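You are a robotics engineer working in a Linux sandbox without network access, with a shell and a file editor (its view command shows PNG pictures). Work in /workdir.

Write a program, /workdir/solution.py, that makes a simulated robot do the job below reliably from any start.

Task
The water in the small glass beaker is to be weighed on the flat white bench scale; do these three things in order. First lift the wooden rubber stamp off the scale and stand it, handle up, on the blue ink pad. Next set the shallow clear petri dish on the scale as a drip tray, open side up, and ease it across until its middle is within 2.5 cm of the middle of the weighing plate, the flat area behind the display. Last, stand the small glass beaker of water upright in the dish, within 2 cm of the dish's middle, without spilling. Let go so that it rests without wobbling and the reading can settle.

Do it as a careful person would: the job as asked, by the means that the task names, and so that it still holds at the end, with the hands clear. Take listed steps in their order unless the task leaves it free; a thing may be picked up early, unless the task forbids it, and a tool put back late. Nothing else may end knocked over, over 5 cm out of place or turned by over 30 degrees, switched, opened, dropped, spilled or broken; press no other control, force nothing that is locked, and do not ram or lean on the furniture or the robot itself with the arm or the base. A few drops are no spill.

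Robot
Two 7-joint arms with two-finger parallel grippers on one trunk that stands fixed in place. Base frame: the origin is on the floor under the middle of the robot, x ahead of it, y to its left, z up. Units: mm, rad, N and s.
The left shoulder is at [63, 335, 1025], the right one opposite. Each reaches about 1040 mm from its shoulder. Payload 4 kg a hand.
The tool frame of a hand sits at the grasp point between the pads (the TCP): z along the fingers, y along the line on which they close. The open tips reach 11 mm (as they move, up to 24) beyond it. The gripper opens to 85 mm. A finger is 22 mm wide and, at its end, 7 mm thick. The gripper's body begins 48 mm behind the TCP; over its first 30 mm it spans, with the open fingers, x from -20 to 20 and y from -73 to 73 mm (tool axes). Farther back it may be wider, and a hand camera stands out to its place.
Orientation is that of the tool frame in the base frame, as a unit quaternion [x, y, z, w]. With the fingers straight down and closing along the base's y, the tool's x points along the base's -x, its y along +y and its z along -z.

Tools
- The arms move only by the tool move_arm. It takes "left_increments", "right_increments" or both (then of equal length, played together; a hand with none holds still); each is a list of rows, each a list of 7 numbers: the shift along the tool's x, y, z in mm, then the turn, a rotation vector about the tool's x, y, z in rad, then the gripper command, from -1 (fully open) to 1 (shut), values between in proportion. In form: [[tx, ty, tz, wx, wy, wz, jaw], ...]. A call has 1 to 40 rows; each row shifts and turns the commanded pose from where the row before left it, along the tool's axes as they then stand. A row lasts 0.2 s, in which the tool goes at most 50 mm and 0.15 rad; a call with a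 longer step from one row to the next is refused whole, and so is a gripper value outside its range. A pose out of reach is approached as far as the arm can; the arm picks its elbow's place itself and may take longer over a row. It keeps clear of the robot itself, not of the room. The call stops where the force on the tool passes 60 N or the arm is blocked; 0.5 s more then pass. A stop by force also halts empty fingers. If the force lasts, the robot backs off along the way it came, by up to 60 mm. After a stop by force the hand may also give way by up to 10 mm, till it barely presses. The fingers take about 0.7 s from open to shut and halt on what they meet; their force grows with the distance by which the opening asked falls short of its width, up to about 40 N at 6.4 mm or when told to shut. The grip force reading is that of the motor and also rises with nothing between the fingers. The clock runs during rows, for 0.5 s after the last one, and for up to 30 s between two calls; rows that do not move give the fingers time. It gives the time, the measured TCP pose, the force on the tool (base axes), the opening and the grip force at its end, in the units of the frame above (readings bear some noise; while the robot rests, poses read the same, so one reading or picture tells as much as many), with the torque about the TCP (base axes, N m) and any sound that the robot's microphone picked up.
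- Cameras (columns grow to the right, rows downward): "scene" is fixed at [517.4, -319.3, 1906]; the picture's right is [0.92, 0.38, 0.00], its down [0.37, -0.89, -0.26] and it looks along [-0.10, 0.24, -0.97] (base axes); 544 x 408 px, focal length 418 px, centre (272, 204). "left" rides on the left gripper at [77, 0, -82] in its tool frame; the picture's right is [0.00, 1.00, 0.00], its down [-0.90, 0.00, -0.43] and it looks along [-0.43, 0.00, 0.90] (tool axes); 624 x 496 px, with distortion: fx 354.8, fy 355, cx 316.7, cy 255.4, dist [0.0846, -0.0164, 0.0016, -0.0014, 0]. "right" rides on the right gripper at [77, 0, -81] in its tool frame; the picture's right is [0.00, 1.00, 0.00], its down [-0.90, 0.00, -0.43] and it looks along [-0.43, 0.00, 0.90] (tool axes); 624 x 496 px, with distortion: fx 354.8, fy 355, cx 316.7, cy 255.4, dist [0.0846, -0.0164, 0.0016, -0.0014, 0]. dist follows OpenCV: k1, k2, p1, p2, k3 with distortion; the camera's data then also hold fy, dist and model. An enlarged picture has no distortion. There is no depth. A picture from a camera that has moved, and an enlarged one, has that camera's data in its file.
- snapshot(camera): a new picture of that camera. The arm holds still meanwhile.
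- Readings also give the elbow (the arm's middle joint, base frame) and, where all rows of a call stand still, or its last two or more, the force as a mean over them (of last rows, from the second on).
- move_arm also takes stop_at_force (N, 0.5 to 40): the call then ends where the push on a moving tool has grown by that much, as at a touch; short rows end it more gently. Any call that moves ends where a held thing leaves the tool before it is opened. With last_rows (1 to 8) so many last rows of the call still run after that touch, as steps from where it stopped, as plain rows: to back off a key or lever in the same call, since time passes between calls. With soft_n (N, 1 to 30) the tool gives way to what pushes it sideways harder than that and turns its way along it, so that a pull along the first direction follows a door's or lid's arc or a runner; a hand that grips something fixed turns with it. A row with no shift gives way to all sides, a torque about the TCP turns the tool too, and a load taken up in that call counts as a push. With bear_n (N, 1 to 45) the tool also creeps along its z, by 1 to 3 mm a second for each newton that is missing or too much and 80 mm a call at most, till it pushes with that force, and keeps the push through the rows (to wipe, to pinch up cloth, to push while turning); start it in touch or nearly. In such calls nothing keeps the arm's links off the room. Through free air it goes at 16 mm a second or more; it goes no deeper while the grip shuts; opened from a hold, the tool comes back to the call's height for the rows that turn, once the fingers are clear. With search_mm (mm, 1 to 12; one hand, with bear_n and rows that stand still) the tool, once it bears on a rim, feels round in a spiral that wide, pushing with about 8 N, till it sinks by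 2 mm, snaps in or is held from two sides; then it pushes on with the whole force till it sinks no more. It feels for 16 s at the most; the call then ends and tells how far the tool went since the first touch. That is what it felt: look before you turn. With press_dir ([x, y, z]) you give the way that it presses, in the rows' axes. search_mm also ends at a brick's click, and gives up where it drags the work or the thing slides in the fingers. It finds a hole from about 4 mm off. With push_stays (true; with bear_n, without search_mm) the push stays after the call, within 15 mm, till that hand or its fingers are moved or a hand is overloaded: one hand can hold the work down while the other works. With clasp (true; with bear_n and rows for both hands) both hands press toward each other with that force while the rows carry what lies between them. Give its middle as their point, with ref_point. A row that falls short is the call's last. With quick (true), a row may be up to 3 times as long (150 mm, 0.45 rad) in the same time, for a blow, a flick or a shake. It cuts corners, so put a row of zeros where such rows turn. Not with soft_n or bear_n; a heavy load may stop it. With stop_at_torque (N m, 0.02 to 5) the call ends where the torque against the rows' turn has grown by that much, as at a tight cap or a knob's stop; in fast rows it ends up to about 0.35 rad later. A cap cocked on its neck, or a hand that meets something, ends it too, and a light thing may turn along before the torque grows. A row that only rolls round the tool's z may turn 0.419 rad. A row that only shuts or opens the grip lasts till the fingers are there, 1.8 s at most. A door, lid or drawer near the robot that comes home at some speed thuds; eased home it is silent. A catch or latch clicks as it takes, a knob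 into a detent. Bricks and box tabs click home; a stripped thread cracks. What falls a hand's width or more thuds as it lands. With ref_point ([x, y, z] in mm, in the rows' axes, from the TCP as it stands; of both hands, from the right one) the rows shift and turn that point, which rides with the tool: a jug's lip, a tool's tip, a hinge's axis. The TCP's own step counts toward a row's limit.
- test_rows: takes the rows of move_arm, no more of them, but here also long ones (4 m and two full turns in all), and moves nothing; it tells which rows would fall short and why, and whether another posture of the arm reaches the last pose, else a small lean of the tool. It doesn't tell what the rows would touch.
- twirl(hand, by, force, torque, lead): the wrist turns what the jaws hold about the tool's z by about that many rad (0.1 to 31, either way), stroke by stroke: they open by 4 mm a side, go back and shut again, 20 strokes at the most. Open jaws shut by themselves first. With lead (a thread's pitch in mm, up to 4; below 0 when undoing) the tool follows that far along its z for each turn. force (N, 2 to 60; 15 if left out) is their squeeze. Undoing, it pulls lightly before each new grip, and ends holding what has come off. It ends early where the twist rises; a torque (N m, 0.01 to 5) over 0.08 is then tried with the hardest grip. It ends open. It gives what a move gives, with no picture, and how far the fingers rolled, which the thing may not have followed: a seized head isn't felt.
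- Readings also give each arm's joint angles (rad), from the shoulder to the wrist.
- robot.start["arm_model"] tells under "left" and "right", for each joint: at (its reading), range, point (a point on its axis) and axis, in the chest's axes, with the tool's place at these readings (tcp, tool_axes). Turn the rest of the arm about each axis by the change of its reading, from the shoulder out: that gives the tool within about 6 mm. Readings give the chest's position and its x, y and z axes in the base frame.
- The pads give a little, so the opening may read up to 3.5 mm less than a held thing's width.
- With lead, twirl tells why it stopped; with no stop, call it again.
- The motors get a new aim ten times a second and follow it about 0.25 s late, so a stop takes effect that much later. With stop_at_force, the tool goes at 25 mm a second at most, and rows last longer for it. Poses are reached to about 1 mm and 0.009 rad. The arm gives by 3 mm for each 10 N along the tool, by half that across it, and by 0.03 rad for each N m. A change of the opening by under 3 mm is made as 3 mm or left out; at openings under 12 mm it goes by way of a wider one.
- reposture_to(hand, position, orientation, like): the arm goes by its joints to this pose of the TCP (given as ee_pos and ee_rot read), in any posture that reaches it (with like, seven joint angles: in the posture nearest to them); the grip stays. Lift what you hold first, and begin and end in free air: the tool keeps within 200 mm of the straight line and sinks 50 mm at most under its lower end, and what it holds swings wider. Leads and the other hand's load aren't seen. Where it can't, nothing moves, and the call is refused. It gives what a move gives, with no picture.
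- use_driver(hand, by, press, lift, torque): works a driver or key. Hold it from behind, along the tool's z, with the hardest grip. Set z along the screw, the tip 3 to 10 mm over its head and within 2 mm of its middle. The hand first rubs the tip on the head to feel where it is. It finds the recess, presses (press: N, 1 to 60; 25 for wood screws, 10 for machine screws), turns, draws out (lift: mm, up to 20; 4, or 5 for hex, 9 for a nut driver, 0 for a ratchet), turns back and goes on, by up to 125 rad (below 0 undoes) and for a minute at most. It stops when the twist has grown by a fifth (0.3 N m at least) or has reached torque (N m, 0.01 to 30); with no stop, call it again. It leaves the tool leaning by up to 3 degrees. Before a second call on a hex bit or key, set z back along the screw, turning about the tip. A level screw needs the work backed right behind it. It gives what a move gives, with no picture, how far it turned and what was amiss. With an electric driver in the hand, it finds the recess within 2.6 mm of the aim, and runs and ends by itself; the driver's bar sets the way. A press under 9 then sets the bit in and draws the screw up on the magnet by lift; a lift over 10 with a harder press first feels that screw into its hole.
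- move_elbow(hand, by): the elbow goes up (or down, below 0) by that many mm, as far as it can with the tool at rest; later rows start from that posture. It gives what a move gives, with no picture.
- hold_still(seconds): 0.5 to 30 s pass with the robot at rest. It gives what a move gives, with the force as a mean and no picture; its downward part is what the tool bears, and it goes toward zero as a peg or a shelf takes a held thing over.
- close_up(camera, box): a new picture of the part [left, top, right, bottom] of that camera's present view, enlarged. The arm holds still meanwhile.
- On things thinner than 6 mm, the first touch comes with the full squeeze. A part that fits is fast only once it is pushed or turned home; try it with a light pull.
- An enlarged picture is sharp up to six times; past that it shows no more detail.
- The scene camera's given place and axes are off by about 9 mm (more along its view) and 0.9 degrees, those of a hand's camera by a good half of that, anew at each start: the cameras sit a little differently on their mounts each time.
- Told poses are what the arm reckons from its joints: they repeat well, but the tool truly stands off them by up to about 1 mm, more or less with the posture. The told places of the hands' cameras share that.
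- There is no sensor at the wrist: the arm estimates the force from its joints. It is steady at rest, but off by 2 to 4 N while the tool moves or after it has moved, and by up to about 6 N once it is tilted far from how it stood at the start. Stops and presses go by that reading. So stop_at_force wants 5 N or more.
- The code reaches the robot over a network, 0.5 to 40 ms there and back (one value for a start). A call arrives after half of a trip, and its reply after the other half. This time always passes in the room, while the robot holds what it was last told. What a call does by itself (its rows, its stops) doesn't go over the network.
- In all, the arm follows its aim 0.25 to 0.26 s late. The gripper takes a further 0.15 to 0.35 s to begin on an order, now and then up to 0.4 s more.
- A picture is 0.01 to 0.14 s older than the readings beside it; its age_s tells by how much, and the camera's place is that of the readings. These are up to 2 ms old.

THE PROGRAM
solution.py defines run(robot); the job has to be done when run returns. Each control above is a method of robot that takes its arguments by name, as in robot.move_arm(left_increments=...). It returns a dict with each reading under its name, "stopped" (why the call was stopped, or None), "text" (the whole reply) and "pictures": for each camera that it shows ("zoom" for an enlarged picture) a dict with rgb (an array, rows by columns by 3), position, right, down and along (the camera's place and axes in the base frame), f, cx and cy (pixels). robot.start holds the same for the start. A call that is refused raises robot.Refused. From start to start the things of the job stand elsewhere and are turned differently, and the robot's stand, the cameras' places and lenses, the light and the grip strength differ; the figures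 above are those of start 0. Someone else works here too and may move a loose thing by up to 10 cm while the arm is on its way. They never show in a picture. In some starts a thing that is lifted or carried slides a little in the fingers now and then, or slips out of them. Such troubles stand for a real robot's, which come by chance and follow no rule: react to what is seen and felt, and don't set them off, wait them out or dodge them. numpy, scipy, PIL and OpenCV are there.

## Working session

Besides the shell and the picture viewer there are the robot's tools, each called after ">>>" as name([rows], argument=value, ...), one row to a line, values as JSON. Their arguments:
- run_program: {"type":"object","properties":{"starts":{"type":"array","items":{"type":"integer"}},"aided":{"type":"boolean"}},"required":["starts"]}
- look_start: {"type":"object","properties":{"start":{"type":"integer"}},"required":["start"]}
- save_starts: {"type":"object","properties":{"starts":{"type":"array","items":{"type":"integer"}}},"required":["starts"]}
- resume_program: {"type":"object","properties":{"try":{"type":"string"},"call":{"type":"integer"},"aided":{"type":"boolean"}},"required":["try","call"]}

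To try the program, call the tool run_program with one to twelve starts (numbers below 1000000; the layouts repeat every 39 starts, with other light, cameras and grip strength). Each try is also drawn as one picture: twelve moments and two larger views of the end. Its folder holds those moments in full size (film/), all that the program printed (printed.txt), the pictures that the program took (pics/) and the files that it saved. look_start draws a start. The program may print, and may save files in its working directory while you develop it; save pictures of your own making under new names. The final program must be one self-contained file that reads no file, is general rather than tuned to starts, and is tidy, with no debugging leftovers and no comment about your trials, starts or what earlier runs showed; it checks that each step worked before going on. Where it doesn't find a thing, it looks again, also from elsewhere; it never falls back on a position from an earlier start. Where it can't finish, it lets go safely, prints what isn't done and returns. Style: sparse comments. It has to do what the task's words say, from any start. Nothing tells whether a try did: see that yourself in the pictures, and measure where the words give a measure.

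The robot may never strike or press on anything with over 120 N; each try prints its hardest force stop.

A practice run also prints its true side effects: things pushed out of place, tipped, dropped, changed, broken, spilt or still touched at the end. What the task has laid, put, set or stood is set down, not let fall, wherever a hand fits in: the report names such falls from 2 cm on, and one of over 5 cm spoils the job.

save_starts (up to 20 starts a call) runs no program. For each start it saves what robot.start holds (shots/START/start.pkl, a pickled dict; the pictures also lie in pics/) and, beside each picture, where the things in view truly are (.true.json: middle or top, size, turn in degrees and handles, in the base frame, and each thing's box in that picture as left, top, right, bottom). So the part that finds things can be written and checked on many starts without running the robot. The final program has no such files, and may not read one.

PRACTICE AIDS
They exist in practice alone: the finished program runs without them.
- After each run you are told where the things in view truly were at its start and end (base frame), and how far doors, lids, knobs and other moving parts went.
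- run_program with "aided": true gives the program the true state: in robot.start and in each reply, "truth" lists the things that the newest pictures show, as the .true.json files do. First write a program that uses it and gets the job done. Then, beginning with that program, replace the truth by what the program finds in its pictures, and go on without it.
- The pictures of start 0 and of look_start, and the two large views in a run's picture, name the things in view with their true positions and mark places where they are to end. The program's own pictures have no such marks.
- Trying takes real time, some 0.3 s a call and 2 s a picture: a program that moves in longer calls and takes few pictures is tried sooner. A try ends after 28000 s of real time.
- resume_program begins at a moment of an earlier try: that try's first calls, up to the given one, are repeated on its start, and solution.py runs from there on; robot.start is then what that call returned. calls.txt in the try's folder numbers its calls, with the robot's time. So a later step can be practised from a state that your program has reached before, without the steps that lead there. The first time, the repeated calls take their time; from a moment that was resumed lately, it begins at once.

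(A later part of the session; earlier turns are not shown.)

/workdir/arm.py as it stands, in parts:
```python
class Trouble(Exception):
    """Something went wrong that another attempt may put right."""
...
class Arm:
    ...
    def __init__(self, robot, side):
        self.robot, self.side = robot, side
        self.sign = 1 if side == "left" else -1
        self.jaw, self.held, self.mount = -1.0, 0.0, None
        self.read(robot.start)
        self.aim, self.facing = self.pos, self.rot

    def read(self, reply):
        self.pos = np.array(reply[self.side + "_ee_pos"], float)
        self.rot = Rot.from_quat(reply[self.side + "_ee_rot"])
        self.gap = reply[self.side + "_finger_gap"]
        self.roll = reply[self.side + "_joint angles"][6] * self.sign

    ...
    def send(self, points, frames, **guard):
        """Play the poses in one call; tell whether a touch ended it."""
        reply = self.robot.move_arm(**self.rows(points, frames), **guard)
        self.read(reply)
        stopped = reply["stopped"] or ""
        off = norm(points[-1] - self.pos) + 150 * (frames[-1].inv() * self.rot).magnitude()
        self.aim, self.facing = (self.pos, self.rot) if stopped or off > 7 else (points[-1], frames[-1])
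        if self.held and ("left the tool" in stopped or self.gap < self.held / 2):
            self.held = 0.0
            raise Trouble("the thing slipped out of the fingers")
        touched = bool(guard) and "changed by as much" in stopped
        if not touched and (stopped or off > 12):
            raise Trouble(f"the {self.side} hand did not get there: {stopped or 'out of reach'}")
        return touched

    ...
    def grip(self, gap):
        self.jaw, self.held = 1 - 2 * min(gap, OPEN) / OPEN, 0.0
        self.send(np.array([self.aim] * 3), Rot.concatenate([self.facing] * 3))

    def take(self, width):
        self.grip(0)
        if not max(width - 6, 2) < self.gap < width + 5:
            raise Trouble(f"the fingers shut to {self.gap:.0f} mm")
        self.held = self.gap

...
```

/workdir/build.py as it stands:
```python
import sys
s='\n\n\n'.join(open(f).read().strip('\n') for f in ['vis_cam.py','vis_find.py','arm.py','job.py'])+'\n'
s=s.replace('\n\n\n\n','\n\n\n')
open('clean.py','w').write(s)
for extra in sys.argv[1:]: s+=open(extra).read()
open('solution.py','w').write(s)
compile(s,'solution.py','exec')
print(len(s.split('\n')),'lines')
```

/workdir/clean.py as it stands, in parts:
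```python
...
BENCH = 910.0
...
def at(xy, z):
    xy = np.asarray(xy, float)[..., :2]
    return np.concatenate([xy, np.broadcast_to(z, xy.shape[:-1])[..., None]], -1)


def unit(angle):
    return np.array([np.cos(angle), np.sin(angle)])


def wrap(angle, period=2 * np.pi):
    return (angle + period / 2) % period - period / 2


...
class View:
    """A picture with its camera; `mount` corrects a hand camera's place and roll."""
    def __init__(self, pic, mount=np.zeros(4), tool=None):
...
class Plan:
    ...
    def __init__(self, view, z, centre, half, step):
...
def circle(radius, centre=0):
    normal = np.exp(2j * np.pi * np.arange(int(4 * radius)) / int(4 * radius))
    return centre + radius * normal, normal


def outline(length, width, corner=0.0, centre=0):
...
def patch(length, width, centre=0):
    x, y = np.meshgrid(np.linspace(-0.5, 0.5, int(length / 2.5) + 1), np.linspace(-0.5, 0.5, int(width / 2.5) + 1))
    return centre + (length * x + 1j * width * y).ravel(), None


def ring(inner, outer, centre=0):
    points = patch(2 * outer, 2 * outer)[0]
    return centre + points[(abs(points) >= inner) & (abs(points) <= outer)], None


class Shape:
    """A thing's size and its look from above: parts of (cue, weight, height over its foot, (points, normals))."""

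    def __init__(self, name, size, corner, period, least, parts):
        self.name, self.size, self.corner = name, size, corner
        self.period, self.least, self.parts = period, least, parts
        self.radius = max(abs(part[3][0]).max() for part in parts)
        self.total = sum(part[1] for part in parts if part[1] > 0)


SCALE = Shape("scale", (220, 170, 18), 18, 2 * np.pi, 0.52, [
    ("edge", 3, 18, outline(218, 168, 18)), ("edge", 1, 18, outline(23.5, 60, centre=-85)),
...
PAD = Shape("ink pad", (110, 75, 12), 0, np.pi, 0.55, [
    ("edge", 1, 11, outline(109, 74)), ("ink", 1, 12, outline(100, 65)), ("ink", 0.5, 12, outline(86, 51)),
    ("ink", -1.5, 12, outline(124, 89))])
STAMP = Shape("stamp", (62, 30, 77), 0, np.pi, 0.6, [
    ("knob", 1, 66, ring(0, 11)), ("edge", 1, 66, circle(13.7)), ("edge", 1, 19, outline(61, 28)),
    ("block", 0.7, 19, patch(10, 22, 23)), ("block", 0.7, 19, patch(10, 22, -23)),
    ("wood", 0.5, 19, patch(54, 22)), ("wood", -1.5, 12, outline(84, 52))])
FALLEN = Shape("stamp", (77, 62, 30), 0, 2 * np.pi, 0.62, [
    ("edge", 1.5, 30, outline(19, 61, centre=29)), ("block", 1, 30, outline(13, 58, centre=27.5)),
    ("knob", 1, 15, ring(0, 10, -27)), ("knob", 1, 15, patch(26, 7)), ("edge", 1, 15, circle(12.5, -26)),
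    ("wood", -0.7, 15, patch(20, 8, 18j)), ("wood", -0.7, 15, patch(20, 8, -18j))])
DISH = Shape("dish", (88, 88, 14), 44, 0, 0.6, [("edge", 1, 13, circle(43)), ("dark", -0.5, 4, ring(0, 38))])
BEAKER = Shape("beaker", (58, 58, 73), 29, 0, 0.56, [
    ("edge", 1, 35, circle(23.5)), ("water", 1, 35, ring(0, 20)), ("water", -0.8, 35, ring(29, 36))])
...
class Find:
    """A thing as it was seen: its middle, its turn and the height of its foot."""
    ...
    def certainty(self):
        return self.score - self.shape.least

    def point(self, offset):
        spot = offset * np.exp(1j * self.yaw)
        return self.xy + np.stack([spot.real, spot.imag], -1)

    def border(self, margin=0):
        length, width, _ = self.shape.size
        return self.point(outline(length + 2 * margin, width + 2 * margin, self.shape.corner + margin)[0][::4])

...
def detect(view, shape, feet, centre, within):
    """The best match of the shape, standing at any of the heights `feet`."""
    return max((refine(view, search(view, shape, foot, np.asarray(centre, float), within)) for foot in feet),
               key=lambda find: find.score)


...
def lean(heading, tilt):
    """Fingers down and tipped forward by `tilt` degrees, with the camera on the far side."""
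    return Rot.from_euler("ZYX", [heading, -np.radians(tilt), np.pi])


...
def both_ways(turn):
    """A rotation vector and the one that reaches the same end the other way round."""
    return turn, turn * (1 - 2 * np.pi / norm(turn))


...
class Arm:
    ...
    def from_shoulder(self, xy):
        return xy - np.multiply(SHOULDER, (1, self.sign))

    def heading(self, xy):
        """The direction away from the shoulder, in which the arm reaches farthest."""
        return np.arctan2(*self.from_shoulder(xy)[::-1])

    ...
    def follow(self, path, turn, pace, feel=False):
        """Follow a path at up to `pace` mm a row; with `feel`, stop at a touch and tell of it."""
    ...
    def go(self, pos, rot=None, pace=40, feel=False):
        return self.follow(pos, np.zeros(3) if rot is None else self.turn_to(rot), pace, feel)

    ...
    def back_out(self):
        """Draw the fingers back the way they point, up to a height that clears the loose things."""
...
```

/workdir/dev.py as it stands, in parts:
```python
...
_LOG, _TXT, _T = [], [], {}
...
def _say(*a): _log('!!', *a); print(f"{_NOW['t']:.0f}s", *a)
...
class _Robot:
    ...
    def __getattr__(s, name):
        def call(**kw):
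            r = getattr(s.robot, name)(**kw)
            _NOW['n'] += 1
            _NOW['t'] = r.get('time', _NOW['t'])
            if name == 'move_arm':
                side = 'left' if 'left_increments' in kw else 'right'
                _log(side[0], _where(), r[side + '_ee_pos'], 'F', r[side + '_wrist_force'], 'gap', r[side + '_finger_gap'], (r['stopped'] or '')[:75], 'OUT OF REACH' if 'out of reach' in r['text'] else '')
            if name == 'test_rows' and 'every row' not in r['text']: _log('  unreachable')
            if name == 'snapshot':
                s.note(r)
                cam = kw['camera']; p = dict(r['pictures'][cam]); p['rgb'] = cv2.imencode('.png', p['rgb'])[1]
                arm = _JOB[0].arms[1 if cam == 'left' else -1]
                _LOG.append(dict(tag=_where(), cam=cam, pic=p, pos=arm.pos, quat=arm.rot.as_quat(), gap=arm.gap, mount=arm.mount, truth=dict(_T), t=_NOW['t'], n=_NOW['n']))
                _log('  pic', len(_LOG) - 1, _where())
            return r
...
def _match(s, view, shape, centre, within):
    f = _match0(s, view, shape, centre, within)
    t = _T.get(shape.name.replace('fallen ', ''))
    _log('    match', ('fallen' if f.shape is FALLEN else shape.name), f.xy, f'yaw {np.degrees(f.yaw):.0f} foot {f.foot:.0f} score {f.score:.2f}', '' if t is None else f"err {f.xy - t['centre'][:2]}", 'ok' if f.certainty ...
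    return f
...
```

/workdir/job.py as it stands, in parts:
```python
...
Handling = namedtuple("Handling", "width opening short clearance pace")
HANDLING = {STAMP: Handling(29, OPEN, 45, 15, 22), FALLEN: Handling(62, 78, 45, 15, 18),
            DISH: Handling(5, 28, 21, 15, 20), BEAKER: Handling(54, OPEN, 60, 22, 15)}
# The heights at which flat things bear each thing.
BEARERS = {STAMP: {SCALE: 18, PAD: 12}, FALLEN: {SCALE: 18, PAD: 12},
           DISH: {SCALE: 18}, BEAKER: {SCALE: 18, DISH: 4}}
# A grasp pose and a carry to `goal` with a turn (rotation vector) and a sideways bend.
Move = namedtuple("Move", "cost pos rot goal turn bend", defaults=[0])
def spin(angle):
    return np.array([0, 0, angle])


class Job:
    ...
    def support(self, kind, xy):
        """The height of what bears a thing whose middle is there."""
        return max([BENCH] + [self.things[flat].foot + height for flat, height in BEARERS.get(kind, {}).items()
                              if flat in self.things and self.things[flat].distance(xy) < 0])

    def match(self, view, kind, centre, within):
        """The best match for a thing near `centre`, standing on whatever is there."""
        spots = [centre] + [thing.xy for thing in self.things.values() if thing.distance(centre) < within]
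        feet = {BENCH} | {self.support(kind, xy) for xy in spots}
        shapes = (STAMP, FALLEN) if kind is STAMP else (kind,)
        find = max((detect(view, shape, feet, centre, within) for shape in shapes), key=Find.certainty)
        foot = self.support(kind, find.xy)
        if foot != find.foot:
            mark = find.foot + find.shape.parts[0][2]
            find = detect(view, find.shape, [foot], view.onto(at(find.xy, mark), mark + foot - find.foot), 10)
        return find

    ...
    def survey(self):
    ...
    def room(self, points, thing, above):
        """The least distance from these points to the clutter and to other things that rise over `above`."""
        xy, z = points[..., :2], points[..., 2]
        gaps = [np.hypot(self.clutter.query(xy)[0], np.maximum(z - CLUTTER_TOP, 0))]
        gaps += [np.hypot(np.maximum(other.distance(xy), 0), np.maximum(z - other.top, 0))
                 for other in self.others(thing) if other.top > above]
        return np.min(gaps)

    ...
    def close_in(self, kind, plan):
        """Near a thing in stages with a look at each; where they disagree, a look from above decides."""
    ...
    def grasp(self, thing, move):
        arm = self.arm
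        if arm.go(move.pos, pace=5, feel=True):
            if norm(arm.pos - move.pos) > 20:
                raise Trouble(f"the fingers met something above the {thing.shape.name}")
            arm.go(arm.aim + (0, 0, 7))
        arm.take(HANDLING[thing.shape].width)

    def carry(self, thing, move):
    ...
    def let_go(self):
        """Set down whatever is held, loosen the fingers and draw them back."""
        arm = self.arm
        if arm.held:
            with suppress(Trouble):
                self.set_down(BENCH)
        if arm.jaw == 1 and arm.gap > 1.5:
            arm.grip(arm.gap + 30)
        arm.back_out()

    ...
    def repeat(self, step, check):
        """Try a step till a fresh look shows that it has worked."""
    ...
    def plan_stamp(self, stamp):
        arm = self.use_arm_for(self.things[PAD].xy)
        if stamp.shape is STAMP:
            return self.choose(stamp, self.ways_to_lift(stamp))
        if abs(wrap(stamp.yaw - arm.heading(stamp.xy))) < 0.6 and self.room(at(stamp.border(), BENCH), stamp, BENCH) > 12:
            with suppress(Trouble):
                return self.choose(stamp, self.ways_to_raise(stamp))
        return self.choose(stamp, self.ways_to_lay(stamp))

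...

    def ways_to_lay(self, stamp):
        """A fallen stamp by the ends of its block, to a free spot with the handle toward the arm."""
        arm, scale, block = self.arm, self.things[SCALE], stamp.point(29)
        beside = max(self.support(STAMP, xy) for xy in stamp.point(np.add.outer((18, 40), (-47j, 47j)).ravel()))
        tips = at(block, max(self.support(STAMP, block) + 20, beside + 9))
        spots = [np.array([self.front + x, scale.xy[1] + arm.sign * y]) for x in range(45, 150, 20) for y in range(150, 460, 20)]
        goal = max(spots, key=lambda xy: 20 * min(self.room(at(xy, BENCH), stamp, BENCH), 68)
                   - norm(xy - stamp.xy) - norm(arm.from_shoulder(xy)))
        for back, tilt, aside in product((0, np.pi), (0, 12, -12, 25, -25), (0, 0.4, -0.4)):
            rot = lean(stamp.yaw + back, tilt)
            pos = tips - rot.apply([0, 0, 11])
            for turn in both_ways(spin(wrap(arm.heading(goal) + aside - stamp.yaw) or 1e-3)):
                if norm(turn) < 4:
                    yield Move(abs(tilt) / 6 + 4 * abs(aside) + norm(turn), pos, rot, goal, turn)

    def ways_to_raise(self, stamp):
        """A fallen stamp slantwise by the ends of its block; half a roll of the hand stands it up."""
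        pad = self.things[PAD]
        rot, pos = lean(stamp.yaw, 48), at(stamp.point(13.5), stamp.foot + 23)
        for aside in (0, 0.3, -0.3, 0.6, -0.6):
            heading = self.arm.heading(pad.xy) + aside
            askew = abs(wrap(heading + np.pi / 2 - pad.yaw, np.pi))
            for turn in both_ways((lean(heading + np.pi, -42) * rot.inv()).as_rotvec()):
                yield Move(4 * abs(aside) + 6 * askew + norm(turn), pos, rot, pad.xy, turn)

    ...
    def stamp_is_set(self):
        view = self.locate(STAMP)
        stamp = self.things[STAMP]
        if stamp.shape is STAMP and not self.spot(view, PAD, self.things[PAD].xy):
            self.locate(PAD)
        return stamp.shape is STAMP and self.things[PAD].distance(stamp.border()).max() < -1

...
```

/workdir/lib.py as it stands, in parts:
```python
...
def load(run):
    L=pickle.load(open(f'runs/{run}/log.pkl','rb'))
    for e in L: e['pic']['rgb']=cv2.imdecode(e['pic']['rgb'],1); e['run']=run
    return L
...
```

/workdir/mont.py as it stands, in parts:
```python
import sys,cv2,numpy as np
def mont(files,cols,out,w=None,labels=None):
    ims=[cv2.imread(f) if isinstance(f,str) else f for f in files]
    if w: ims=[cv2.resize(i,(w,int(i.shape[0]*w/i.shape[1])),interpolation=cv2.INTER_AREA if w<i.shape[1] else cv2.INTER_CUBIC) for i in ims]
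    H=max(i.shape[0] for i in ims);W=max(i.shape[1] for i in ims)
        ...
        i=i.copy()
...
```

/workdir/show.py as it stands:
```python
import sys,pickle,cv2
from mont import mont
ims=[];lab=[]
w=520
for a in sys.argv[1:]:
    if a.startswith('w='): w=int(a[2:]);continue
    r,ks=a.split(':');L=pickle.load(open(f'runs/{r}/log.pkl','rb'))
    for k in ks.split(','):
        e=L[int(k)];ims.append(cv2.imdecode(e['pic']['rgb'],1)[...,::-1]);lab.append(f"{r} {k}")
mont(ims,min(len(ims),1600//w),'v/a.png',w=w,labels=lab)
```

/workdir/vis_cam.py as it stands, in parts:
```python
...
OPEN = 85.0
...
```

```bash
cd /workdir && mkdir -p bak && cp vis_cam.py vis_find.py arm.py job.py bak/ && python - <<'E'
s=open('arm.py').read()
s=s.replace('''        self.grip(0)
        if not max(width - 6, 2) < self.gap < width + 5:''','''        self.grip(width - 8 if width > 20 else 0)
        if not max(width - 6, 2) < self.gap < width + 5:''')
s=s.replace('''self.gap < self.held / 2):''','''self.gap < max(self.held / 2, self.held - 5)):''')
open('arm.py','w').write(s)
s=open('job.py').read()
s=s.replace("if arm.jaw == 1 and arm.gap > 1.5:","if arm.gripping and arm.gap > 1.5:")
open('job.py','w').write(s)
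s=open('arm.py').read()
s=s.replace("self.jaw, self.held, self.mount = -1.0, 0.0, None","self.jaw, self.held, self.gripping, self.mount = -1.0, 0.0, False, None")
s=s.replace("self.jaw, self.held = 1 - 2 * min(gap, OPEN) / OPEN, 0.0","self.jaw, self.held, self.gripping = 1 - 2 * min(gap, OPEN) / OPEN, 0.0, False")
s=s.replace('''        self.grip(width - 8 if width > 20 else 0)
''','''        self.grip(width - 8 if width > 20 else 0)
        self.gripping = True
''')
open('arm.py','w').write(s)
E
cat > inj_stop.py <<'E'


# ---- practice only: end after the first look that follows the stamp's first carry ----
_set0 = Job.stamp_is_set
def _set(s):
    _set0(s)
    raise Trouble('practice ends here')
Job.stamp_is_set = _set
E
sed -i "s/'gap', r\[side + '_finger_gap'\],/'gap', r[side + '_finger_gap'], 'N', r[side + '_grip_force'],/" dev.py
python build.py dev.py inj_stop.py
```

```text
976 lines
```

>>> run_program(starts=[206,15,29,112], aided=true)

```text
start 206: the program ran to its end; ended at 92 s after 41 calls; force stops 0; side effects: none; picture: runs/020_start206/film.png
truly, at the start (base frame, mm): rubber stamp middle [511.0, 32.0, 966.0], turned -4.0 degrees; ink pad middle [501.0, -201.0, 916.0], turned 63.0 degrees; petri dish middle [514.0, 217.0, 917.0], turned 176.0 degrees; bench scale pan top [588.0, 0.0, 928.0], turned -90.0 degrees; small beaker middle [651.0, 167.0, 947.0], turned -21.0 degrees; bench scale tare button middle [484.0, -55.0, 929.0], slid to -0.0 (shut 0.0, open 2.0); bench scale middle [570.0, 0.0, 919.0], turned -90.0 degrees
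truly, at the end (base frame, mm): rubber stamp middle [503.0, -202.0, 960.0], turned 62.0 degrees; ink pad middle [501.0, -201.0, 916.0], turned 63.0 degrees; petri dish middle [514.0, 217.0, 917.0], turned 176.0 degrees; bench scale pan top [588.0, 0.0, 928.0], turned -90.0 degrees; small beaker middle [651.0, 167.0, 947.0], turned -21.0 degrees; sieve lid middle [630.0, 444.0, 972.0], turned -90.0 degrees; test sieve middle [630.0, 444.0, 944.0], turned -122.0 degrees; sieve pan middle [630.0, 444.0, 920.0], turned -90.0 degrees; bench scale tare button middle [484.0, -55.0, 929.0], slid to -0.0 (shut 0.0, open 2.0); bench scale middle [570.0, 0.0, 919.0], turned -90.0 degrees
truly, parts that move: bench scale tare button slides from 0 (shut) to 2 (open) mm: -0 at the start, -0 to -0 on the way, -0 at the end
85s trouble: practice ends here @ _set
Not done (practice ends here): the stamp is not stood on the ink pad; the dish is not set in the middle of the scale; the beaker is not stood in the dish.

start 15: the program ran to its end; ended at 83 s after 39 calls; force stops 0; side effects: stamp tipped; picture: runs/020_start15/film.png
truly, at the start (base frame, mm): rubber stamp middle [565.0, -34.0, 966.0], turned -133.0 degrees; ink pad middle [596.0, -307.0, 916.0], turned -115.0 degrees; petri dish middle [539.0, 153.0, 917.0], turned 104.0 degrees; bench scale pan top [588.0, -50.0, 928.0], turned -90.0 degrees; small beaker middle [670.0, 113.0, 947.0], turned 98.0 degrees; bench scale tare button middle [484.0, -105.0, 929.0], slid to -0.0 (shut 0.0, open 2.0); bench scale middle [570.0, -50.0, 919.0], turned -90.0 degrees; sieve lid middle [630.0, 394.0, 972.0], turned -90.0 degrees; test sieve middle [630.0, 394.0, 944.0], turned -122.0 degrees
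truly, at the end (base frame, mm): rubber stamp middle [633.0, -223.0, 925.0], turned -116.0 degrees; ink pad middle [596.0, -307.0, 916.0], turned -115.0 degrees; petri dish middle [539.0, 153.0, 917.0], turned 104.0 degrees; bench scale pan top [588.0, -50.0, 928.0], turned -90.0 degrees; small beaker middle [670.0, 113.0, 947.0], turned 98.0 degrees; sieve lid middle [630.0, 394.0, 972.0], turned -90.0 degrees; test sieve middle [630.0, 394.0, 944.0], turned -122.0 degrees; sieve pan middle [630.0, 394.0, 920.0], turned -90.0 degrees; bench scale tare button middle [484.0, -105.0, 929.0], slid to -0.0 (shut 0.0, open 2.0); long wing bolt middle [756.0, -314.0, 965.0], turned 78.0 degrees; long wing bolt middle [756.0, -370.0, 965.0], turned 152.0 degrees; bench scale middle [570.0, -50.0, 919.0], turned -90.0 degrees; long wing bolt middle [755.0, -248.0, 965.0], turned 4.0 degrees; long wing bolt middle [755.0, -187.0, 965.0], turned -70.0 degrees; soil core middle [762.0, -502.0, 939.0], turned -105.0 degrees
truly, parts that move: bench scale tare button slides from 0 (shut) to 2 (open) mm: -0 at the start, -0 to -0 on the way, -0 at the end
70s trouble: the thing slipped out of the fingers @ move_stamp/carry/follow
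76s trouble: practice ends here @ _set
Not done (practice ends here): the stamp is not stood on the ink pad; the dish is not set in the middle of the scale; the beaker is not stood in the dish.

start 29: the program ran to its end; ended at 88 s after 41 calls; force stops 0; side effects: none; picture: runs/020_start29/film.png
truly, at the start (base frame, mm): rubber stamp middle [632.0, -11.0, 966.0], turned 59.0 degrees; ink pad middle [583.0, -396.0, 916.0], turned 166.0 degrees; petri dish middle [505.0, 213.0, 917.0], turned 132.0 degrees; bench scale pan top [588.0, 0.0, 928.0], turned -90.0 degrees; small beaker middle [667.0, 154.0, 947.0], turned -6.0 degrees; bench scale tare button middle [484.0, -55.0, 929.0], slid to -0.0 (shut 0.0, open 2.0); bench scale middle [570.0, 0.0, 919.0], turned -90.0 degrees; long wing bolt middle [755.0, -137.0, 965.0], turned -70.0 degrees; long wing bolt middle [755.0, -198.0, 965.0], turned 4.0 degrees; long wing bolt middle [756.0, -264.0, 965.0], turned 78.0 degrees; long wing bolt middle [756.0, -320.0, 965.0], turned 152.0 degrees; long wing bolt middle [815.0, -134.0, 965.0], turned -33.0 degrees; long wing bolt middle [815.0, -201.0, 965.0], turned 41.0 degrees; long bolt tray middle [785.0, -230.0, 918.0], turned -90.0 degrees; long wing bolt middle [814.0, -261.0, 965.0], turned 115.0 degrees; long wing bolt middle [814.0, -322.0, 965.0], turned -171.0 degrees
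truly, at the end (base frame, mm): rubber stamp middle [583.0, -393.0, 960.0], turned -20.0 degrees; ink pad middle [583.0, -396.0, 916.0], turned 166.0 degrees; petri dish middle [505.0, 213.0, 917.0], turned 132.0 degrees; bench scale pan top [588.0, 0.0, 928.0], turned -90.0 degrees; small beaker middle [667.0, 154.0, 947.0], turned -6.0 degrees; sieve lid middle [630.0, 444.0, 972.0], turned -90.0 degrees; test sieve middle [630.0, 444.0, 944.0], turned -122.0 degrees; sieve pan middle [630.0, 444.0, 920.0], turned -90.0 degrees; bench scale tare button middle [484.0, -55.0, 929.0], slid to -0.0 (shut 0.0, open 2.0); long wing bolt middle [756.0, -320.0, 965.0], turned 152.0 degrees; long wing bolt middle [756.0, -264.0, 965.0], turned 78.0 degrees; long wing bolt middle [755.0, -198.0, 965.0], turned 4.0 degrees; soil core middle [762.0, -452.0, 939.0], turned -105.0 degrees; bench scale middle [570.0, 0.0, 919.0], turned -90.0 degrees; long wing bolt middle [755.0, -137.0, 965.0], turned -70.0 degrees; long wing bolt middle [814.0, -322.0, 965.0], turned -171.0 degrees
truly, parts that move: bench scale tare button slides from 0 (shut) to 2 (open) mm: -0 at the start, -0 to -0 on the way, -0 at the end
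82s trouble: practice ends here @ _set
Not done (practice ends here): the stamp is not stood on the ink pad; the dish is not set in the middle of the scale; the beaker is not stood in the dish.

start 112: the program ran to its end; ended at 88 s after 41 calls; force stops 0; side effects: none; picture: runs/020_start112/film.png
truly, at the start (base frame, mm): rubber stamp middle [576.0, -29.0, 966.0], turned -25.0 degrees; ink pad middle [607.0, -272.0, 916.0], turned -46.0 degrees; petri dish middle [588.0, 205.0, 917.0], turned -21.0 degrees; bench scale pan top [638.0, 0.0, 928.0], turned -90.0 degrees; small beaker middle [712.0, 148.0, 947.0], turned -127.0 degrees; bench scale tare button middle [534.0, -55.0, 929.0], slid to -0.0 (shut 0.0, open 2.0); bench scale middle [620.0, 0.0, 919.0], turned -90.0 degrees; sieve lid middle [680.0, 444.0, 972.0], turned -90.0 degrees; test sieve middle [680.0, 444.0, 944.0], turned -122.0 degrees; sieve pan middle [680.0, 444.0, 920.0], turned -90.0 degrees
truly, at the end (base frame, mm): rubber stamp middle [608.0, -272.0, 960.0], turned -46.0 degrees; ink pad middle [607.0, -272.0, 916.0], turned -46.0 degrees; petri dish middle [588.0, 205.0, 917.0], turned -21.0 degrees; bench scale pan top [638.0, 0.0, 928.0], turned -90.0 degrees; small beaker middle [712.0, 148.0, 947.0], turned -127.0 degrees; sieve lid middle [680.0, 444.0, 972.0], turned -90.0 degrees; test sieve middle [680.0, 444.0, 944.0], turned -122.0 degrees; sieve pan middle [680.0, 444.0, 920.0], turned -90.0 degrees; bench scale tare button middle [534.0, -55.0, 929.0], slid to -0.0 (shut 0.0, open 2.0); long wing bolt middle [806.0, -320.0, 965.0], turned 152.0 degrees; long wing bolt middle [806.0, -264.0, 965.0], turned 78.0 degrees
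truly, parts that move: bench scale tare button slides from 0 (shut) to 2 (open) mm: -0 at the start, -0 to -0 on the way, -0 at the end
81s trouble: practice ends here @ _set
Not done (practice ends here): the stamp is not stood on the ink pad; the dish is not set in the middle of the scale; the beaker is not stood in the dish.
```

```bash
cd /workdir && for s in 206 15 29 112; do echo == $s; sed -n '/grasp\/take/,$p' runs/020_start$s/log.txt | grep -v "pic\|match" | head -12 | cut -c1-190; done; grep -n "left the tool" runs/020_start15/calls.txt | cut -c1-600
```

```text
== 206
69.0 #30 r move_stamp/grasp/take/grip [510.9, 32.0, 990.7] F [1.0, 0.6, 0.6] gap 28.7 N 36.6  
70.3 #31 r move_stamp/carry/go/follow [510.7, 31.9, 1005.7] F [1.2, 1.3, 0.2] gap 28.7 N 36.0  
74.2 #32 r move_stamp/carry/follow [503.7, -202.3, 1000.0] F [1.0, -1.6, -1.1] gap 28.7 N 36.4  
74.2 #33       > stamp [503.0, -203.0, 975.0] 62.0 1
77.6 #34 r move_stamp/put_down/set_down/lower/go/follow [502.8, -202.7, 985.1] F [0.4, -2.0, -0.8] gap 28.7 N 36.0 stopped in row 14 (right hand): the force on the tool changed by as much as
79.1 #35 r move_stamp/put_down/let_go/grip [503.1, -201.6, 984.8] F [0.6, -1.5, -1.9] gap 59.1 N 0.1  
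80.6 #36 r move_stamp/put_down/let_go/back_out/go/follow [488.5, -226.9, 1039.5] F [1.1, -0.5, 0.3] gap 59.1 N 0.1  
82.1 #37 r _set/stamp_is_set/locate/look_down/grip [488.6, -226.9, 1039.6] F [1.1, -0.5, 0.4] gap 85.1 N 0.0  
85.3 #38 r _set/stamp_is_set/locate/look_down/go/follow [443.6, -201.9, 1100.0] F [2.9, 0.6, 2.1] gap 85.1 N 0.1  
85.3 #39       > stamp [503.0, -202.0, 960.0] 62.0 0
85.3 #39 !! trouble: practice ends here @ _set
89.0 #40 r park/go/follow [399.4, -339.4, 1144.5] F [-0.9, 0.6, -0.1] gap 85.1 N 0.0  
== 15
65.5 #30 r move_stamp/grasp/take/grip [564.4, -34.3, 991.7] F [-0.8, -1.7, -0.4] gap 29.3 N 29.8  
66.8 #31 r move_stamp/carry/go/follow [563.8, -34.0, 1006.9] F [-1.8, 0.0, -1.5] gap 29.3 N 29.7  
70.2 #32 r move_stamp/carry/follow [590.0, -253.1, 1000.3] F [-1.4, 0.1, 0.0] gap 20.9 N 0.1 stopped in row 15 (right hand): the held thing left the tool; the commanded 
70.2 #32 !! trouble: the thing slipped out of the fingers @ move_stamp/carry/follow
71.5 #33 r let_go/grip [589.8, -252.8, 1000.5] F [-0.2, 0.1, 0.4] gap 50.8 N 0.1  
72.8 #34 r let_go/back_out/go/follow [570.1, -260.4, 1040.2] F [0.1, -0.1, 0.0] gap 50.8 N 0.0  
74.4 #35 r _set/stamp_is_set/locate/look_down/grip [570.2, -260.4, 1040.2] F [0.0, -0.1, 0.1] gap 85.3 N 0.1  
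75.7 #36 r _set/stamp_is_set/locate/look_down/go/follow [528.7, -252.6, 1100.1] F [-0.7, 2.0, -2.2] gap 85.3 N 0.1  
75.7 #37       > stamp [633.0, -223.0, 925.0] -116.0 89
75.7 #37 !! trouble: practice ends here @ _set
80.5 #38 r park/go/follow [399.0, -340.2, 1145.4] F [-0.2, 0.7, 0.4] gap 85.3 N 0.0  
83.0 #39 cpu 16.645729779 mounts [ -0.6  -2.5 -12.1  -0. ] [ 2.9 -1.6 11.3 -0. ]
== 29
64.1 #30 r move_stamp/grasp/take/grip [632.2, -11.2, 991.1] F [1.0, 0.1, -0.8] gap 28.9 N 42.8  
65.4 #31 r move_stamp/carry/go/follow [632.6, -11.4, 1005.9] F [-0.3, 1.1, -0.7] gap 29.3 N 42.1  
71.7 #32 r move_stamp/carry/follow [582.5, -394.6, 1000.2] F [-1.7, 1.9, -2.6] gap 29.3 N 42.4  
71.7 #33       > stamp [582.0, -394.0, 976.0] -20.0 1
75.2 #34 r move_stamp/put_down/set_down/lower/go/follow [583.3, -394.6, 984.5] F [-1.5, -1.0, -0.9] gap 29.3 N 42.0 stopped in row 14 (right hand): the force on the tool changed by as much a
76.7 #35 r move_stamp/put_down/let_go/grip [583.3, -394.6, 984.6] F [-1.6, -0.8, -1.5] gap 60.0 N 0.1  
78.2 #36 r move_stamp/put_down/let_go/back_out/go/follow [561.3, -373.4, 1040.4] F [-1.4, 1.9, -2.1] gap 60.0 N 0.0  
79.5 #37 r _set/stamp_is_set/locate/look_down/grip [561.7, -373.6, 1040.4] F [-0.6, 1.6, -1.4] gap 85.1 N 0.1  
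81.6 #38 r _set/stamp_is_set/locate/look_down/go/follow [521.5, -393.8, 1100.4] F [-0.7, 0.6, 0.2] gap 85.1 N 0.0  
81.6 #39       > stamp [583.0, -393.0, 960.0] -20.0 0
81.6 #39 !! trouble: practice ends here @ _set
85.6 #40 r park/go/follow [399.6, -338.2, 1144.3] F [0.6, 2.1, 0.0] gap 85.1 N 0.1  
== 112
66.3 #30 r move_stamp/grasp/take/grip [574.8, -27.6, 990.6] F [-1.8, 0.1, -0.1] gap 28.8 N 30.4  
67.7 #31 r move_stamp/carry/go/follow [575.3, -27.9, 1006.3] F [-1.1, 0.4, -2.0] gap 28.8 N 29.8  
72.2 #32 r move_stamp/carry/follow [608.1, -271.8, 1000.1] F [-0.9, -0.2, -0.6] gap 28.8 N 30.1  
72.2 #33       > stamp [608.0, -272.0, 976.0] -46.0 1
75.8 #34 r move_stamp/put_down/set_down/lower/go/follow [608.0, -271.8, 984.6] F [0.2, -0.8, -0.6] gap 28.8 N 29.8 stopped in row 14 (right hand): the force on the tool changed by as much as
77.1 #35 r move_stamp/put_down/let_go/grip [608.0, -271.8, 984.6] F [0.5, -0.5, -1.6] gap 59.2 N 0.1  
78.6 #36 r move_stamp/put_down/let_go/back_out/go/follow [578.6, -276.5, 1040.2] F [-0.6, -0.5, -2.9] gap 59.2 N 0.1  
79.9 #37 r _set/stamp_is_set/locate/look_down/grip [578.8, -276.5, 1039.8] F [0.4, 0.1, -1.9] gap 85.2 N 0.0  
81.0 #38 r _set/stamp_is_set/locate/look_down/go/follow [547.8, -271.7, 1100.0] F [-0.5, -0.4, -2.9] gap 85.2 N 0.0  
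81.0 #39       > stamp [608.0, -272.0, 960.0] -46.0 0
81.0 #39 !! trouble: practice ends here @ _set
85.8 #40 r park/go/follow [400.0, -338.6, 1144.6] F [-1.6, 0.6, -0.6] gap 85.2 N 0.0  
```

```bash
cd /workdir && cp bak/arm.py bak/job.py . && python - <<'E'
s=open('vis_find.py').read()
s=s.replace('''SCALE = Shape("scale"''','''def on_end(dip):
    """The stamp fallen on an end of its block, with the handle dipping by so many degrees."""
    turn = np.exp(1j * np.radians(dip))
    face, neck, knob = np.array([29 + 31j, -2, -26]) * turn - 1j * ((19.5 - 31j) * turn).imag
    return Shape("stamp", (77, 30, 62), 0, 2 * np.pi, 0.62, [
        ("edge", 1.5, face.imag, outline(18 * turn.real, 28, centre=face.real)),
        ("block", 1.5, face.imag, patch(12 * turn.real, 22, face.real - 1)),
        ("knob", 1, knob.imag, ring(0, 10, knob.real - 1)), ("edge", 1, knob.imag, circle(12.5, knob.real)),
        ("knob", 0.5, neck.imag, patch(12, 7, neck.real - 5)),
        ("wood", -1.5, face.imag, outline(2, 50, centre=face.real + 16))], base=((25 - 31j) * turn).real)


SCALE = Shape("scale"''')
s=s.replace("def __init__(self, name, size, corner, period, least, parts):\n        self.name, self.size, self.corner = name, size, corner","def __init__(self, name, size, corner, period, least, parts, base=0):\n        self.name, self.size, self.corner, self.base = name, size, corner, base")
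s=s.replace('DISH = Shape("dish"','ON_END = on_end(0), on_end(18)\nDISH = Shape("dish"')
open('vis_find.py','w').write(s)
E
python build.py; cat marg.py; cat > t_e.py <<'E'
import sys,pickle,cv2,time,numpy as np
from clean import *
def views(run):
    L=pickle.load(open(f'runs/{run}/log.pkl','rb'))
    for k,e in enumerate(L):
        if e['mount'] is None: continue
        p=dict(e['pic']);p['rgb']=cv2.imdecode(p['rgb'],1)
        yield k,e,View(p,e['mount'],(e['pos'],Rot.from_quat(e['quat']),e['gap']))
if __name__=='__main__':
  for a in sys.argv[1:]:
    run,ks=a.split(':');ks=set(map(int,ks.split(',')))
    for k,e,v in views(run):
        if k not in ks: continue
        t=e['truth']['stamp'];o=f"{run} {k} {t['centre']} {t['yaw']} {t['tilt']}"
        for n,sh in zip(('up','side','end0','end18','end36'),(STAMP,FALLEN,*ON_END)):
            t0=time.time();f=detect(v,sh,{910,928},t['centre'][:2],60)
            o+=f" | {n} {f.score:.2f} {np.round(f.xy-t['centre'][:2]).astype(int)} y{np.degrees(f.yaw):.0f} f{f.foot-910}"
        print(o)
E
python t_e.py 019_start206:7,10,11,12,13,14,15,17 018_start109:18,19,20,21,22,23
```

```text
916 lines
import sys,glob,re,numpy as np,collections
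T=collections.defaultdict(list);F=collections.defaultdict(list);E=collections.defaultdict(list)
for d in sum([glob.glob(f'runs/{a}_*') for a in sys.argv[1:]],[]):
    tag='';best={};pic=0;seen_plan=False
    for l in open(d+'/log.txt'):
        if '  pic ' in l: tag=l.split()[-1];pic=l.split()[3]
        if ' plan ' in l: seen_plan=True
        m=re.search(r'match (.*?) \[.*score (.*?) err \[(.*?)\]',l)
        if not m: continue
        k,s,e=m.group(1),float(m.group(2)),np.linalg.norm(list(map(float,m.group(3).split())))
        w=(s,d[5:],pic)
        if e>20: F[k].append(w)
        elif not seen_plan:
            if s>best.get(k,(0,))[0]: best[k]=w+(e,)
        else:
            st='close' if 'close_in' in tag and 'locate' not in tag else 'check'
            T[k,st].append(w);E[k,st].append(e)
    for k,w in best.items(): T[k,'survey'].append(w[:3]);E[k,'survey'].append(w[3])
for k in sorted(T): print(k,len(T[k]),'err p50/max',np.percentile(E[k],[50,100]).round(1),sorted(T[k])[:3])
for k in sorted(F): print('FALSE',k,len(F[k]),sorted(F[k])[::-1][:4])
019_start206 7 [511.0, 32.0, 966.0] -4.0 0 | up 0.90 [0 0] y176 f18 | side 0.53 [-20   0] y193 f18 | end0 0.56 [-6  2] y352 f0 | end18 0.73 [ 5 -2] y358 f0
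019_start206 10 [587.0, -83.0, 942.0] 44.0 88 | up 0.47 [5 5] y42 f0 | side 0.58 [13 13] y226 f0 | end0 0.78 [-7 -7] y226 f18 | end18 0.62 [-7 -8] y223 f0
019_start206 11 [587.0, -83.0, 942.0] 44.0 88 | up 0.58 [7 6] y43 f0 | side 0.57 [12  9] y231 f0 | end0 0.82 [-6 -7] y225 f18 | end18 0.68 [-7 -8] y225 f0
019_start206 12 [587.0, -83.0, 942.0] 44.0 88 | up 0.50 [8 6] y42 f0 | side 0.57 [ 9 13] y221 f0 | end0 0.80 [-5 -8] y226 f18 | end18 0.66 [-7 -8] y226 f0
019_start206 13 [587.0, -83.0, 942.0] 44.0 88 | up 0.41 [13 -8] y29 f18 | side 0.62 [2 1] y220 f18 | end0 0.81 [ 1 -8] y227 f18 | end18 0.69 [-8 -8] y227 f0
019_start206 14 [587.0, -83.0, 942.0] 44.0 88 | up 0.56 [-11 -13] y38 f18 | side 0.57 [-1 -3] y230 f18 | end0 0.87 [0 1] y225 f0 | end18 0.83 [ 0 -1] y226 f18
019_start206 15 [587.0, -83.0, 942.0] 44.0 88 | up 0.44 [13 15] y29 f0 | side 0.63 [ 0 -1] y224 f18 | end0 0.89 [0 0] y225 f0 | end18 0.75 [-8 -8] y225 f0
019_start206 17 [587.0, -83.0, 942.0] 44.0 88 | up 0.51 [-14 -13] y42 f0 | side 0.52 [ 1 -5] y240 f18 | end0 0.81 [-1  3] y226 f0 | end18 0.78 [-7 -4] y228 f0
018_start109 18 [718.0, -411.0, 933.0] 172.0 108 | up 0.48 [-22   3] y173 f18 | side 0.39 [ -4 -15] y214 f18 | end0 0.51 [-6  1] y172 f0 | end18 0.63 [-6  1] y172 f18
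018_start109 19 [718.0, -411.0, 933.0] 172.0 108 | up 0.47 [0 0] y175 f0 | side 0.44 [ 31 -21] y306 f18 | end0 0.50 [-6  0] y172 f0 | end18 0.67 [2 0] y172 f0
018_start109 20 [718.0, -411.0, 933.0] 172.0 108 | up 0.42 [ -8 -10] y26 f0 | side 0.39 [13 15] y131 f0 | end0 0.48 [-7 -2] y171 f0 | end18 0.62 [1 0] y173 f0
018_start109 21 [718.0, -411.0, 933.0] 172.0 108 | up 0.46 [ 8 -9] y141 f0 | side 0.42 [-3  3] y157 f18 | end0 0.51 [-4 -1] y170 f0 | end18 0.74 [ 0 -1] y173 f0
018_start109 22 [718.0, -411.0, 933.0] 172.0 108 | up 0.40 [-5 16] y147 f0 | side 0.37 [ 13 -25] y228 f0 | end0 0.45 [-5  2] y176 f0 | end18 0.55 [-1  1] y173 f0
018_start109 23 [718.0, -411.0, 933.0] 172.0 108 | up 0.41 [ 8 18] y30 f0 | side 0.41 [ 1 -1] y184 f0 | end0 0.47 [-4  2] y180 f0 | end18 0.67 [1 0] y171 f0
```

```bash
cd /workdir && python show.py 018_start109:18,19,20,21,22,23
```

```text
(no output)
```

View /workdir/v/a.png

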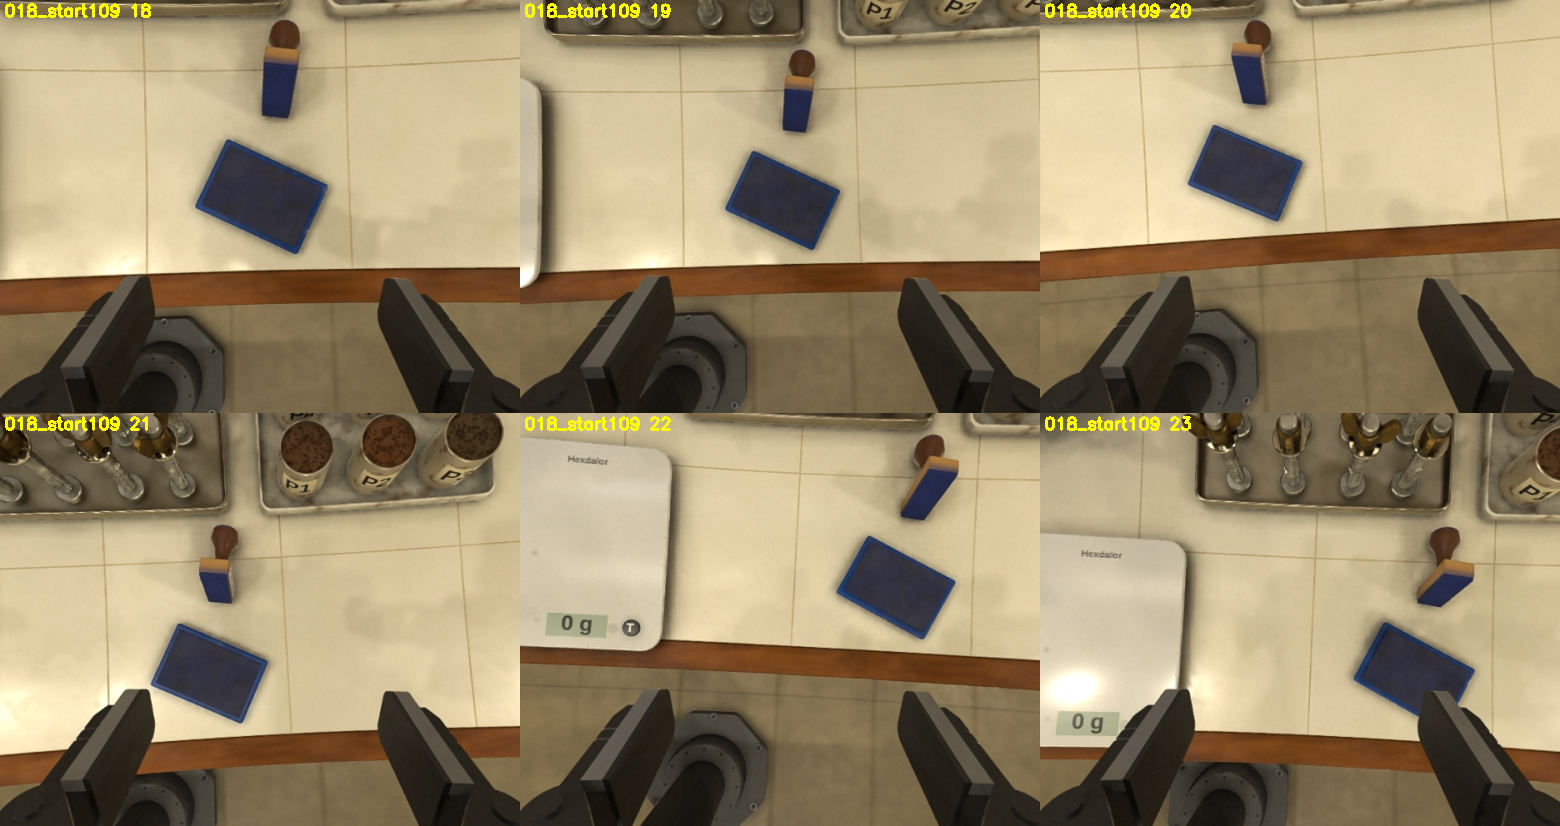

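```bash
cd /workdir && python - <<'E'
s=open('job.py').read()
s=s.replace('''            DISH: Handling(5, 28, 21, 15, 20), BEAKER: Handling(54, OPEN, 60, 22, 15)}''','''            **dict.fromkeys(ON_END, Handling(28, 66, 45, 15, 18)),
            DISH: Handling(5, 28, 21, 15, 20), BEAKER: Handling(54, OPEN, 60, 22, 15)}''')
s=s.replace('''BEARERS = {STAMP: {SCALE: 18, PAD: 12}, FALLEN: {SCALE: 18, PAD: 12},
           DISH: {SCALE: 18}, BEAKER: {SCALE: 18, DISH: 4}}''','''BEARERS = {"stamp": {SCALE: 18, PAD: 12}, "dish": {SCALE: 18}, "beaker": {SCALE: 18, DISH: 4}}''')
s=s.replace("BEARERS.get(kind, {})","BEARERS.get(kind.name, {})")
s=s.replace('''        shapes = (STAMP, FALLEN) if kind is STAMP else (kind,)
        find = max((detect(view, shape, feet, centre, within) for shape in shapes), key=Find.certainty)
        foot = self.support(kind, find.xy)
''','''        find = detect(view, kind, feet, centre, within)
        if kind is STAMP and find.certainty() < 0.12:
            fallen = [detect(view, shape, feet, centre, within) for shape in (FALLEN, *ON_END)]
            find = max(find, *fallen, key=Find.certainty)
        foot = self.support(kind, find.point(find.shape.base))
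''')
s=s.replace('''        if abs(wrap(stamp.yaw - arm.heading(stamp.xy))) < 0.6 and self.room(at(stamp.border(), BENCH), stamp, BENCH) > 12:
''','''        handy = stamp.shape is FALLEN and abs(wrap(stamp.yaw - arm.heading(stamp.xy))) < 0.6
        if handy and self.room(at(stamp.border(), BENCH), stamp, BENCH) > 12:
''')
old=s[s.index('    def ways_to_lay'):s.index('    def ways_to_raise')]
new='''    def ways_to_lay(self, stamp):
        """A fallen stamp by its block, to lie on its side at a free spot with the handle toward the arm."""
        arm, scale = self.arm, self.things[SCALE]
        if stamp.shape is FALLEN:
            beside = max(self.support(STAMP, xy) for xy in stamp.point(np.add.outer((18, 40), (-47j, 47j)).ravel()))
            tips, rolls = at(stamp.point(29), max(self.support(STAMP, stamp.point(29)) + 20, beside + 9)), (0,)
        else:
            tips, rolls = at(stamp.point(stamp.shape.parts[1][3][0].mean() + 3), stamp.top - 22), (-0.7, 0.7)
        spots = [np.array([self.front + x, scale.xy[1] + arm.sign * y])
                 for x in range(45, 150, 20) for y in range(150, 460, 20)]
        goal = max(spots, key=lambda xy: 20 * min(self.room(at(xy, BENCH), stamp, BENCH), 68)
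                   - norm(xy - stamp.xy) - norm(arm.from_shoulder(xy)))
        for back, tilt, aside, roll in product((0, np.pi), (0, 12, -12, 25, -25), (0, 0.4, -0.4), rolls):
            rot = lean(stamp.yaw + back, tilt)
            pos = tips - rot.apply([0, 0, 11])
            change = Rot.from_euler("ZXZ", [arm.heading(goal) + aside, roll, 1e-3 - stamp.yaw])
            for turn in both_ways(change.as_rotvec()):
                if norm(turn) < 4:
                    yield Move(abs(tilt) / 6 + 4 * abs(aside) + norm(turn), pos, rot, goal, turn)

'''
s=s.replace(old,new)
open('job.py','w').write(s)
E
cat > inj_fling.py <<'E'


# ---- practice only: let the stamp go at a slant somewhere on its way, several times a start ----
_ROUNDS = 3
_rng = None
def _fling(s):
    arm = s.arm
    stamp, move = s.close_in(STAMP, s.plan_stamp); s.grasp(stamp, move)
    arm = s.arm
    a, b = s._from, s.things[PAD].xy
    goal = a + _rng.uniform(0.15, 1.0) * (b - a)
    h = arm.heading(goal) + _rng.uniform(-0.7, 0.7)
    now = arm.facing.as_euler('ZYX')[0]
    goal[0] = min(max(goal[0] + _rng.uniform(0, 30), s.front + 35), s.things[SCALE].xy[0] + 70)
    s.carry(stamp, move._replace(goal=goal, turn=spin(wrap(h - now)), bend=0))
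    arm.go(arm.aim + (0, 0, 12))
    along = wrap(stamp.yaw - h, np.pi) + h
    d = along + _rng.normal(0, 0.15) if _rng.random() < 0.55 else h + _rng.uniform(-1.2, 1.2)
    arm.follow(arm.aim, at(unit(d + np.pi / 2), 0) * _rng.uniform(0.95, 1.15), 10)
    arm.go(arm.aim - (0, 0, 14))
    arm.grip(arm.gap + 30)
    _say('let fall at', goal, 'toward', round(np.degrees(wrap(d))))
    arm.back_out()
def _go(robot):
    global _rng
    job = Job(robot); job.survey()
    _rng = np.random.default_rng(int(abs(job.things[PAD].xy[1]) * 1000) % 9973)
    job._from = job.things[STAMP].xy
    try:
        for k in range(_ROUNDS):
            try: _fling(job)
            except Trouble: job.let_go()
            if not job.stamp_is_set():
                t = _T['stamp']; _say('lies', t['centre'], t['yaw'], t['tilt'])
                job.repeat(job.move_stamp, job.stamp_is_set)
            t = _T['stamp']; _say('SET', np.subtract(t['centre'], _T['ink pad']['centre']), t['tilt'])
    except Trouble as why:
        t = _T['stamp']; _say('FAILED', why, t['centre'], t['yaw'], t['tilt'])
    job.let_go()
_run0 = _go
E
sed -i "s/('fallen' if f.shape is FALLEN else shape.name)/('fallen' if f.shape is FALLEN else f'end{ON_END.index(f.shape)}' if f.shape in ON_END else shape.name)/" dev.py
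python build.py dev.py inj_fling.py
```

```text
1028 lines
```

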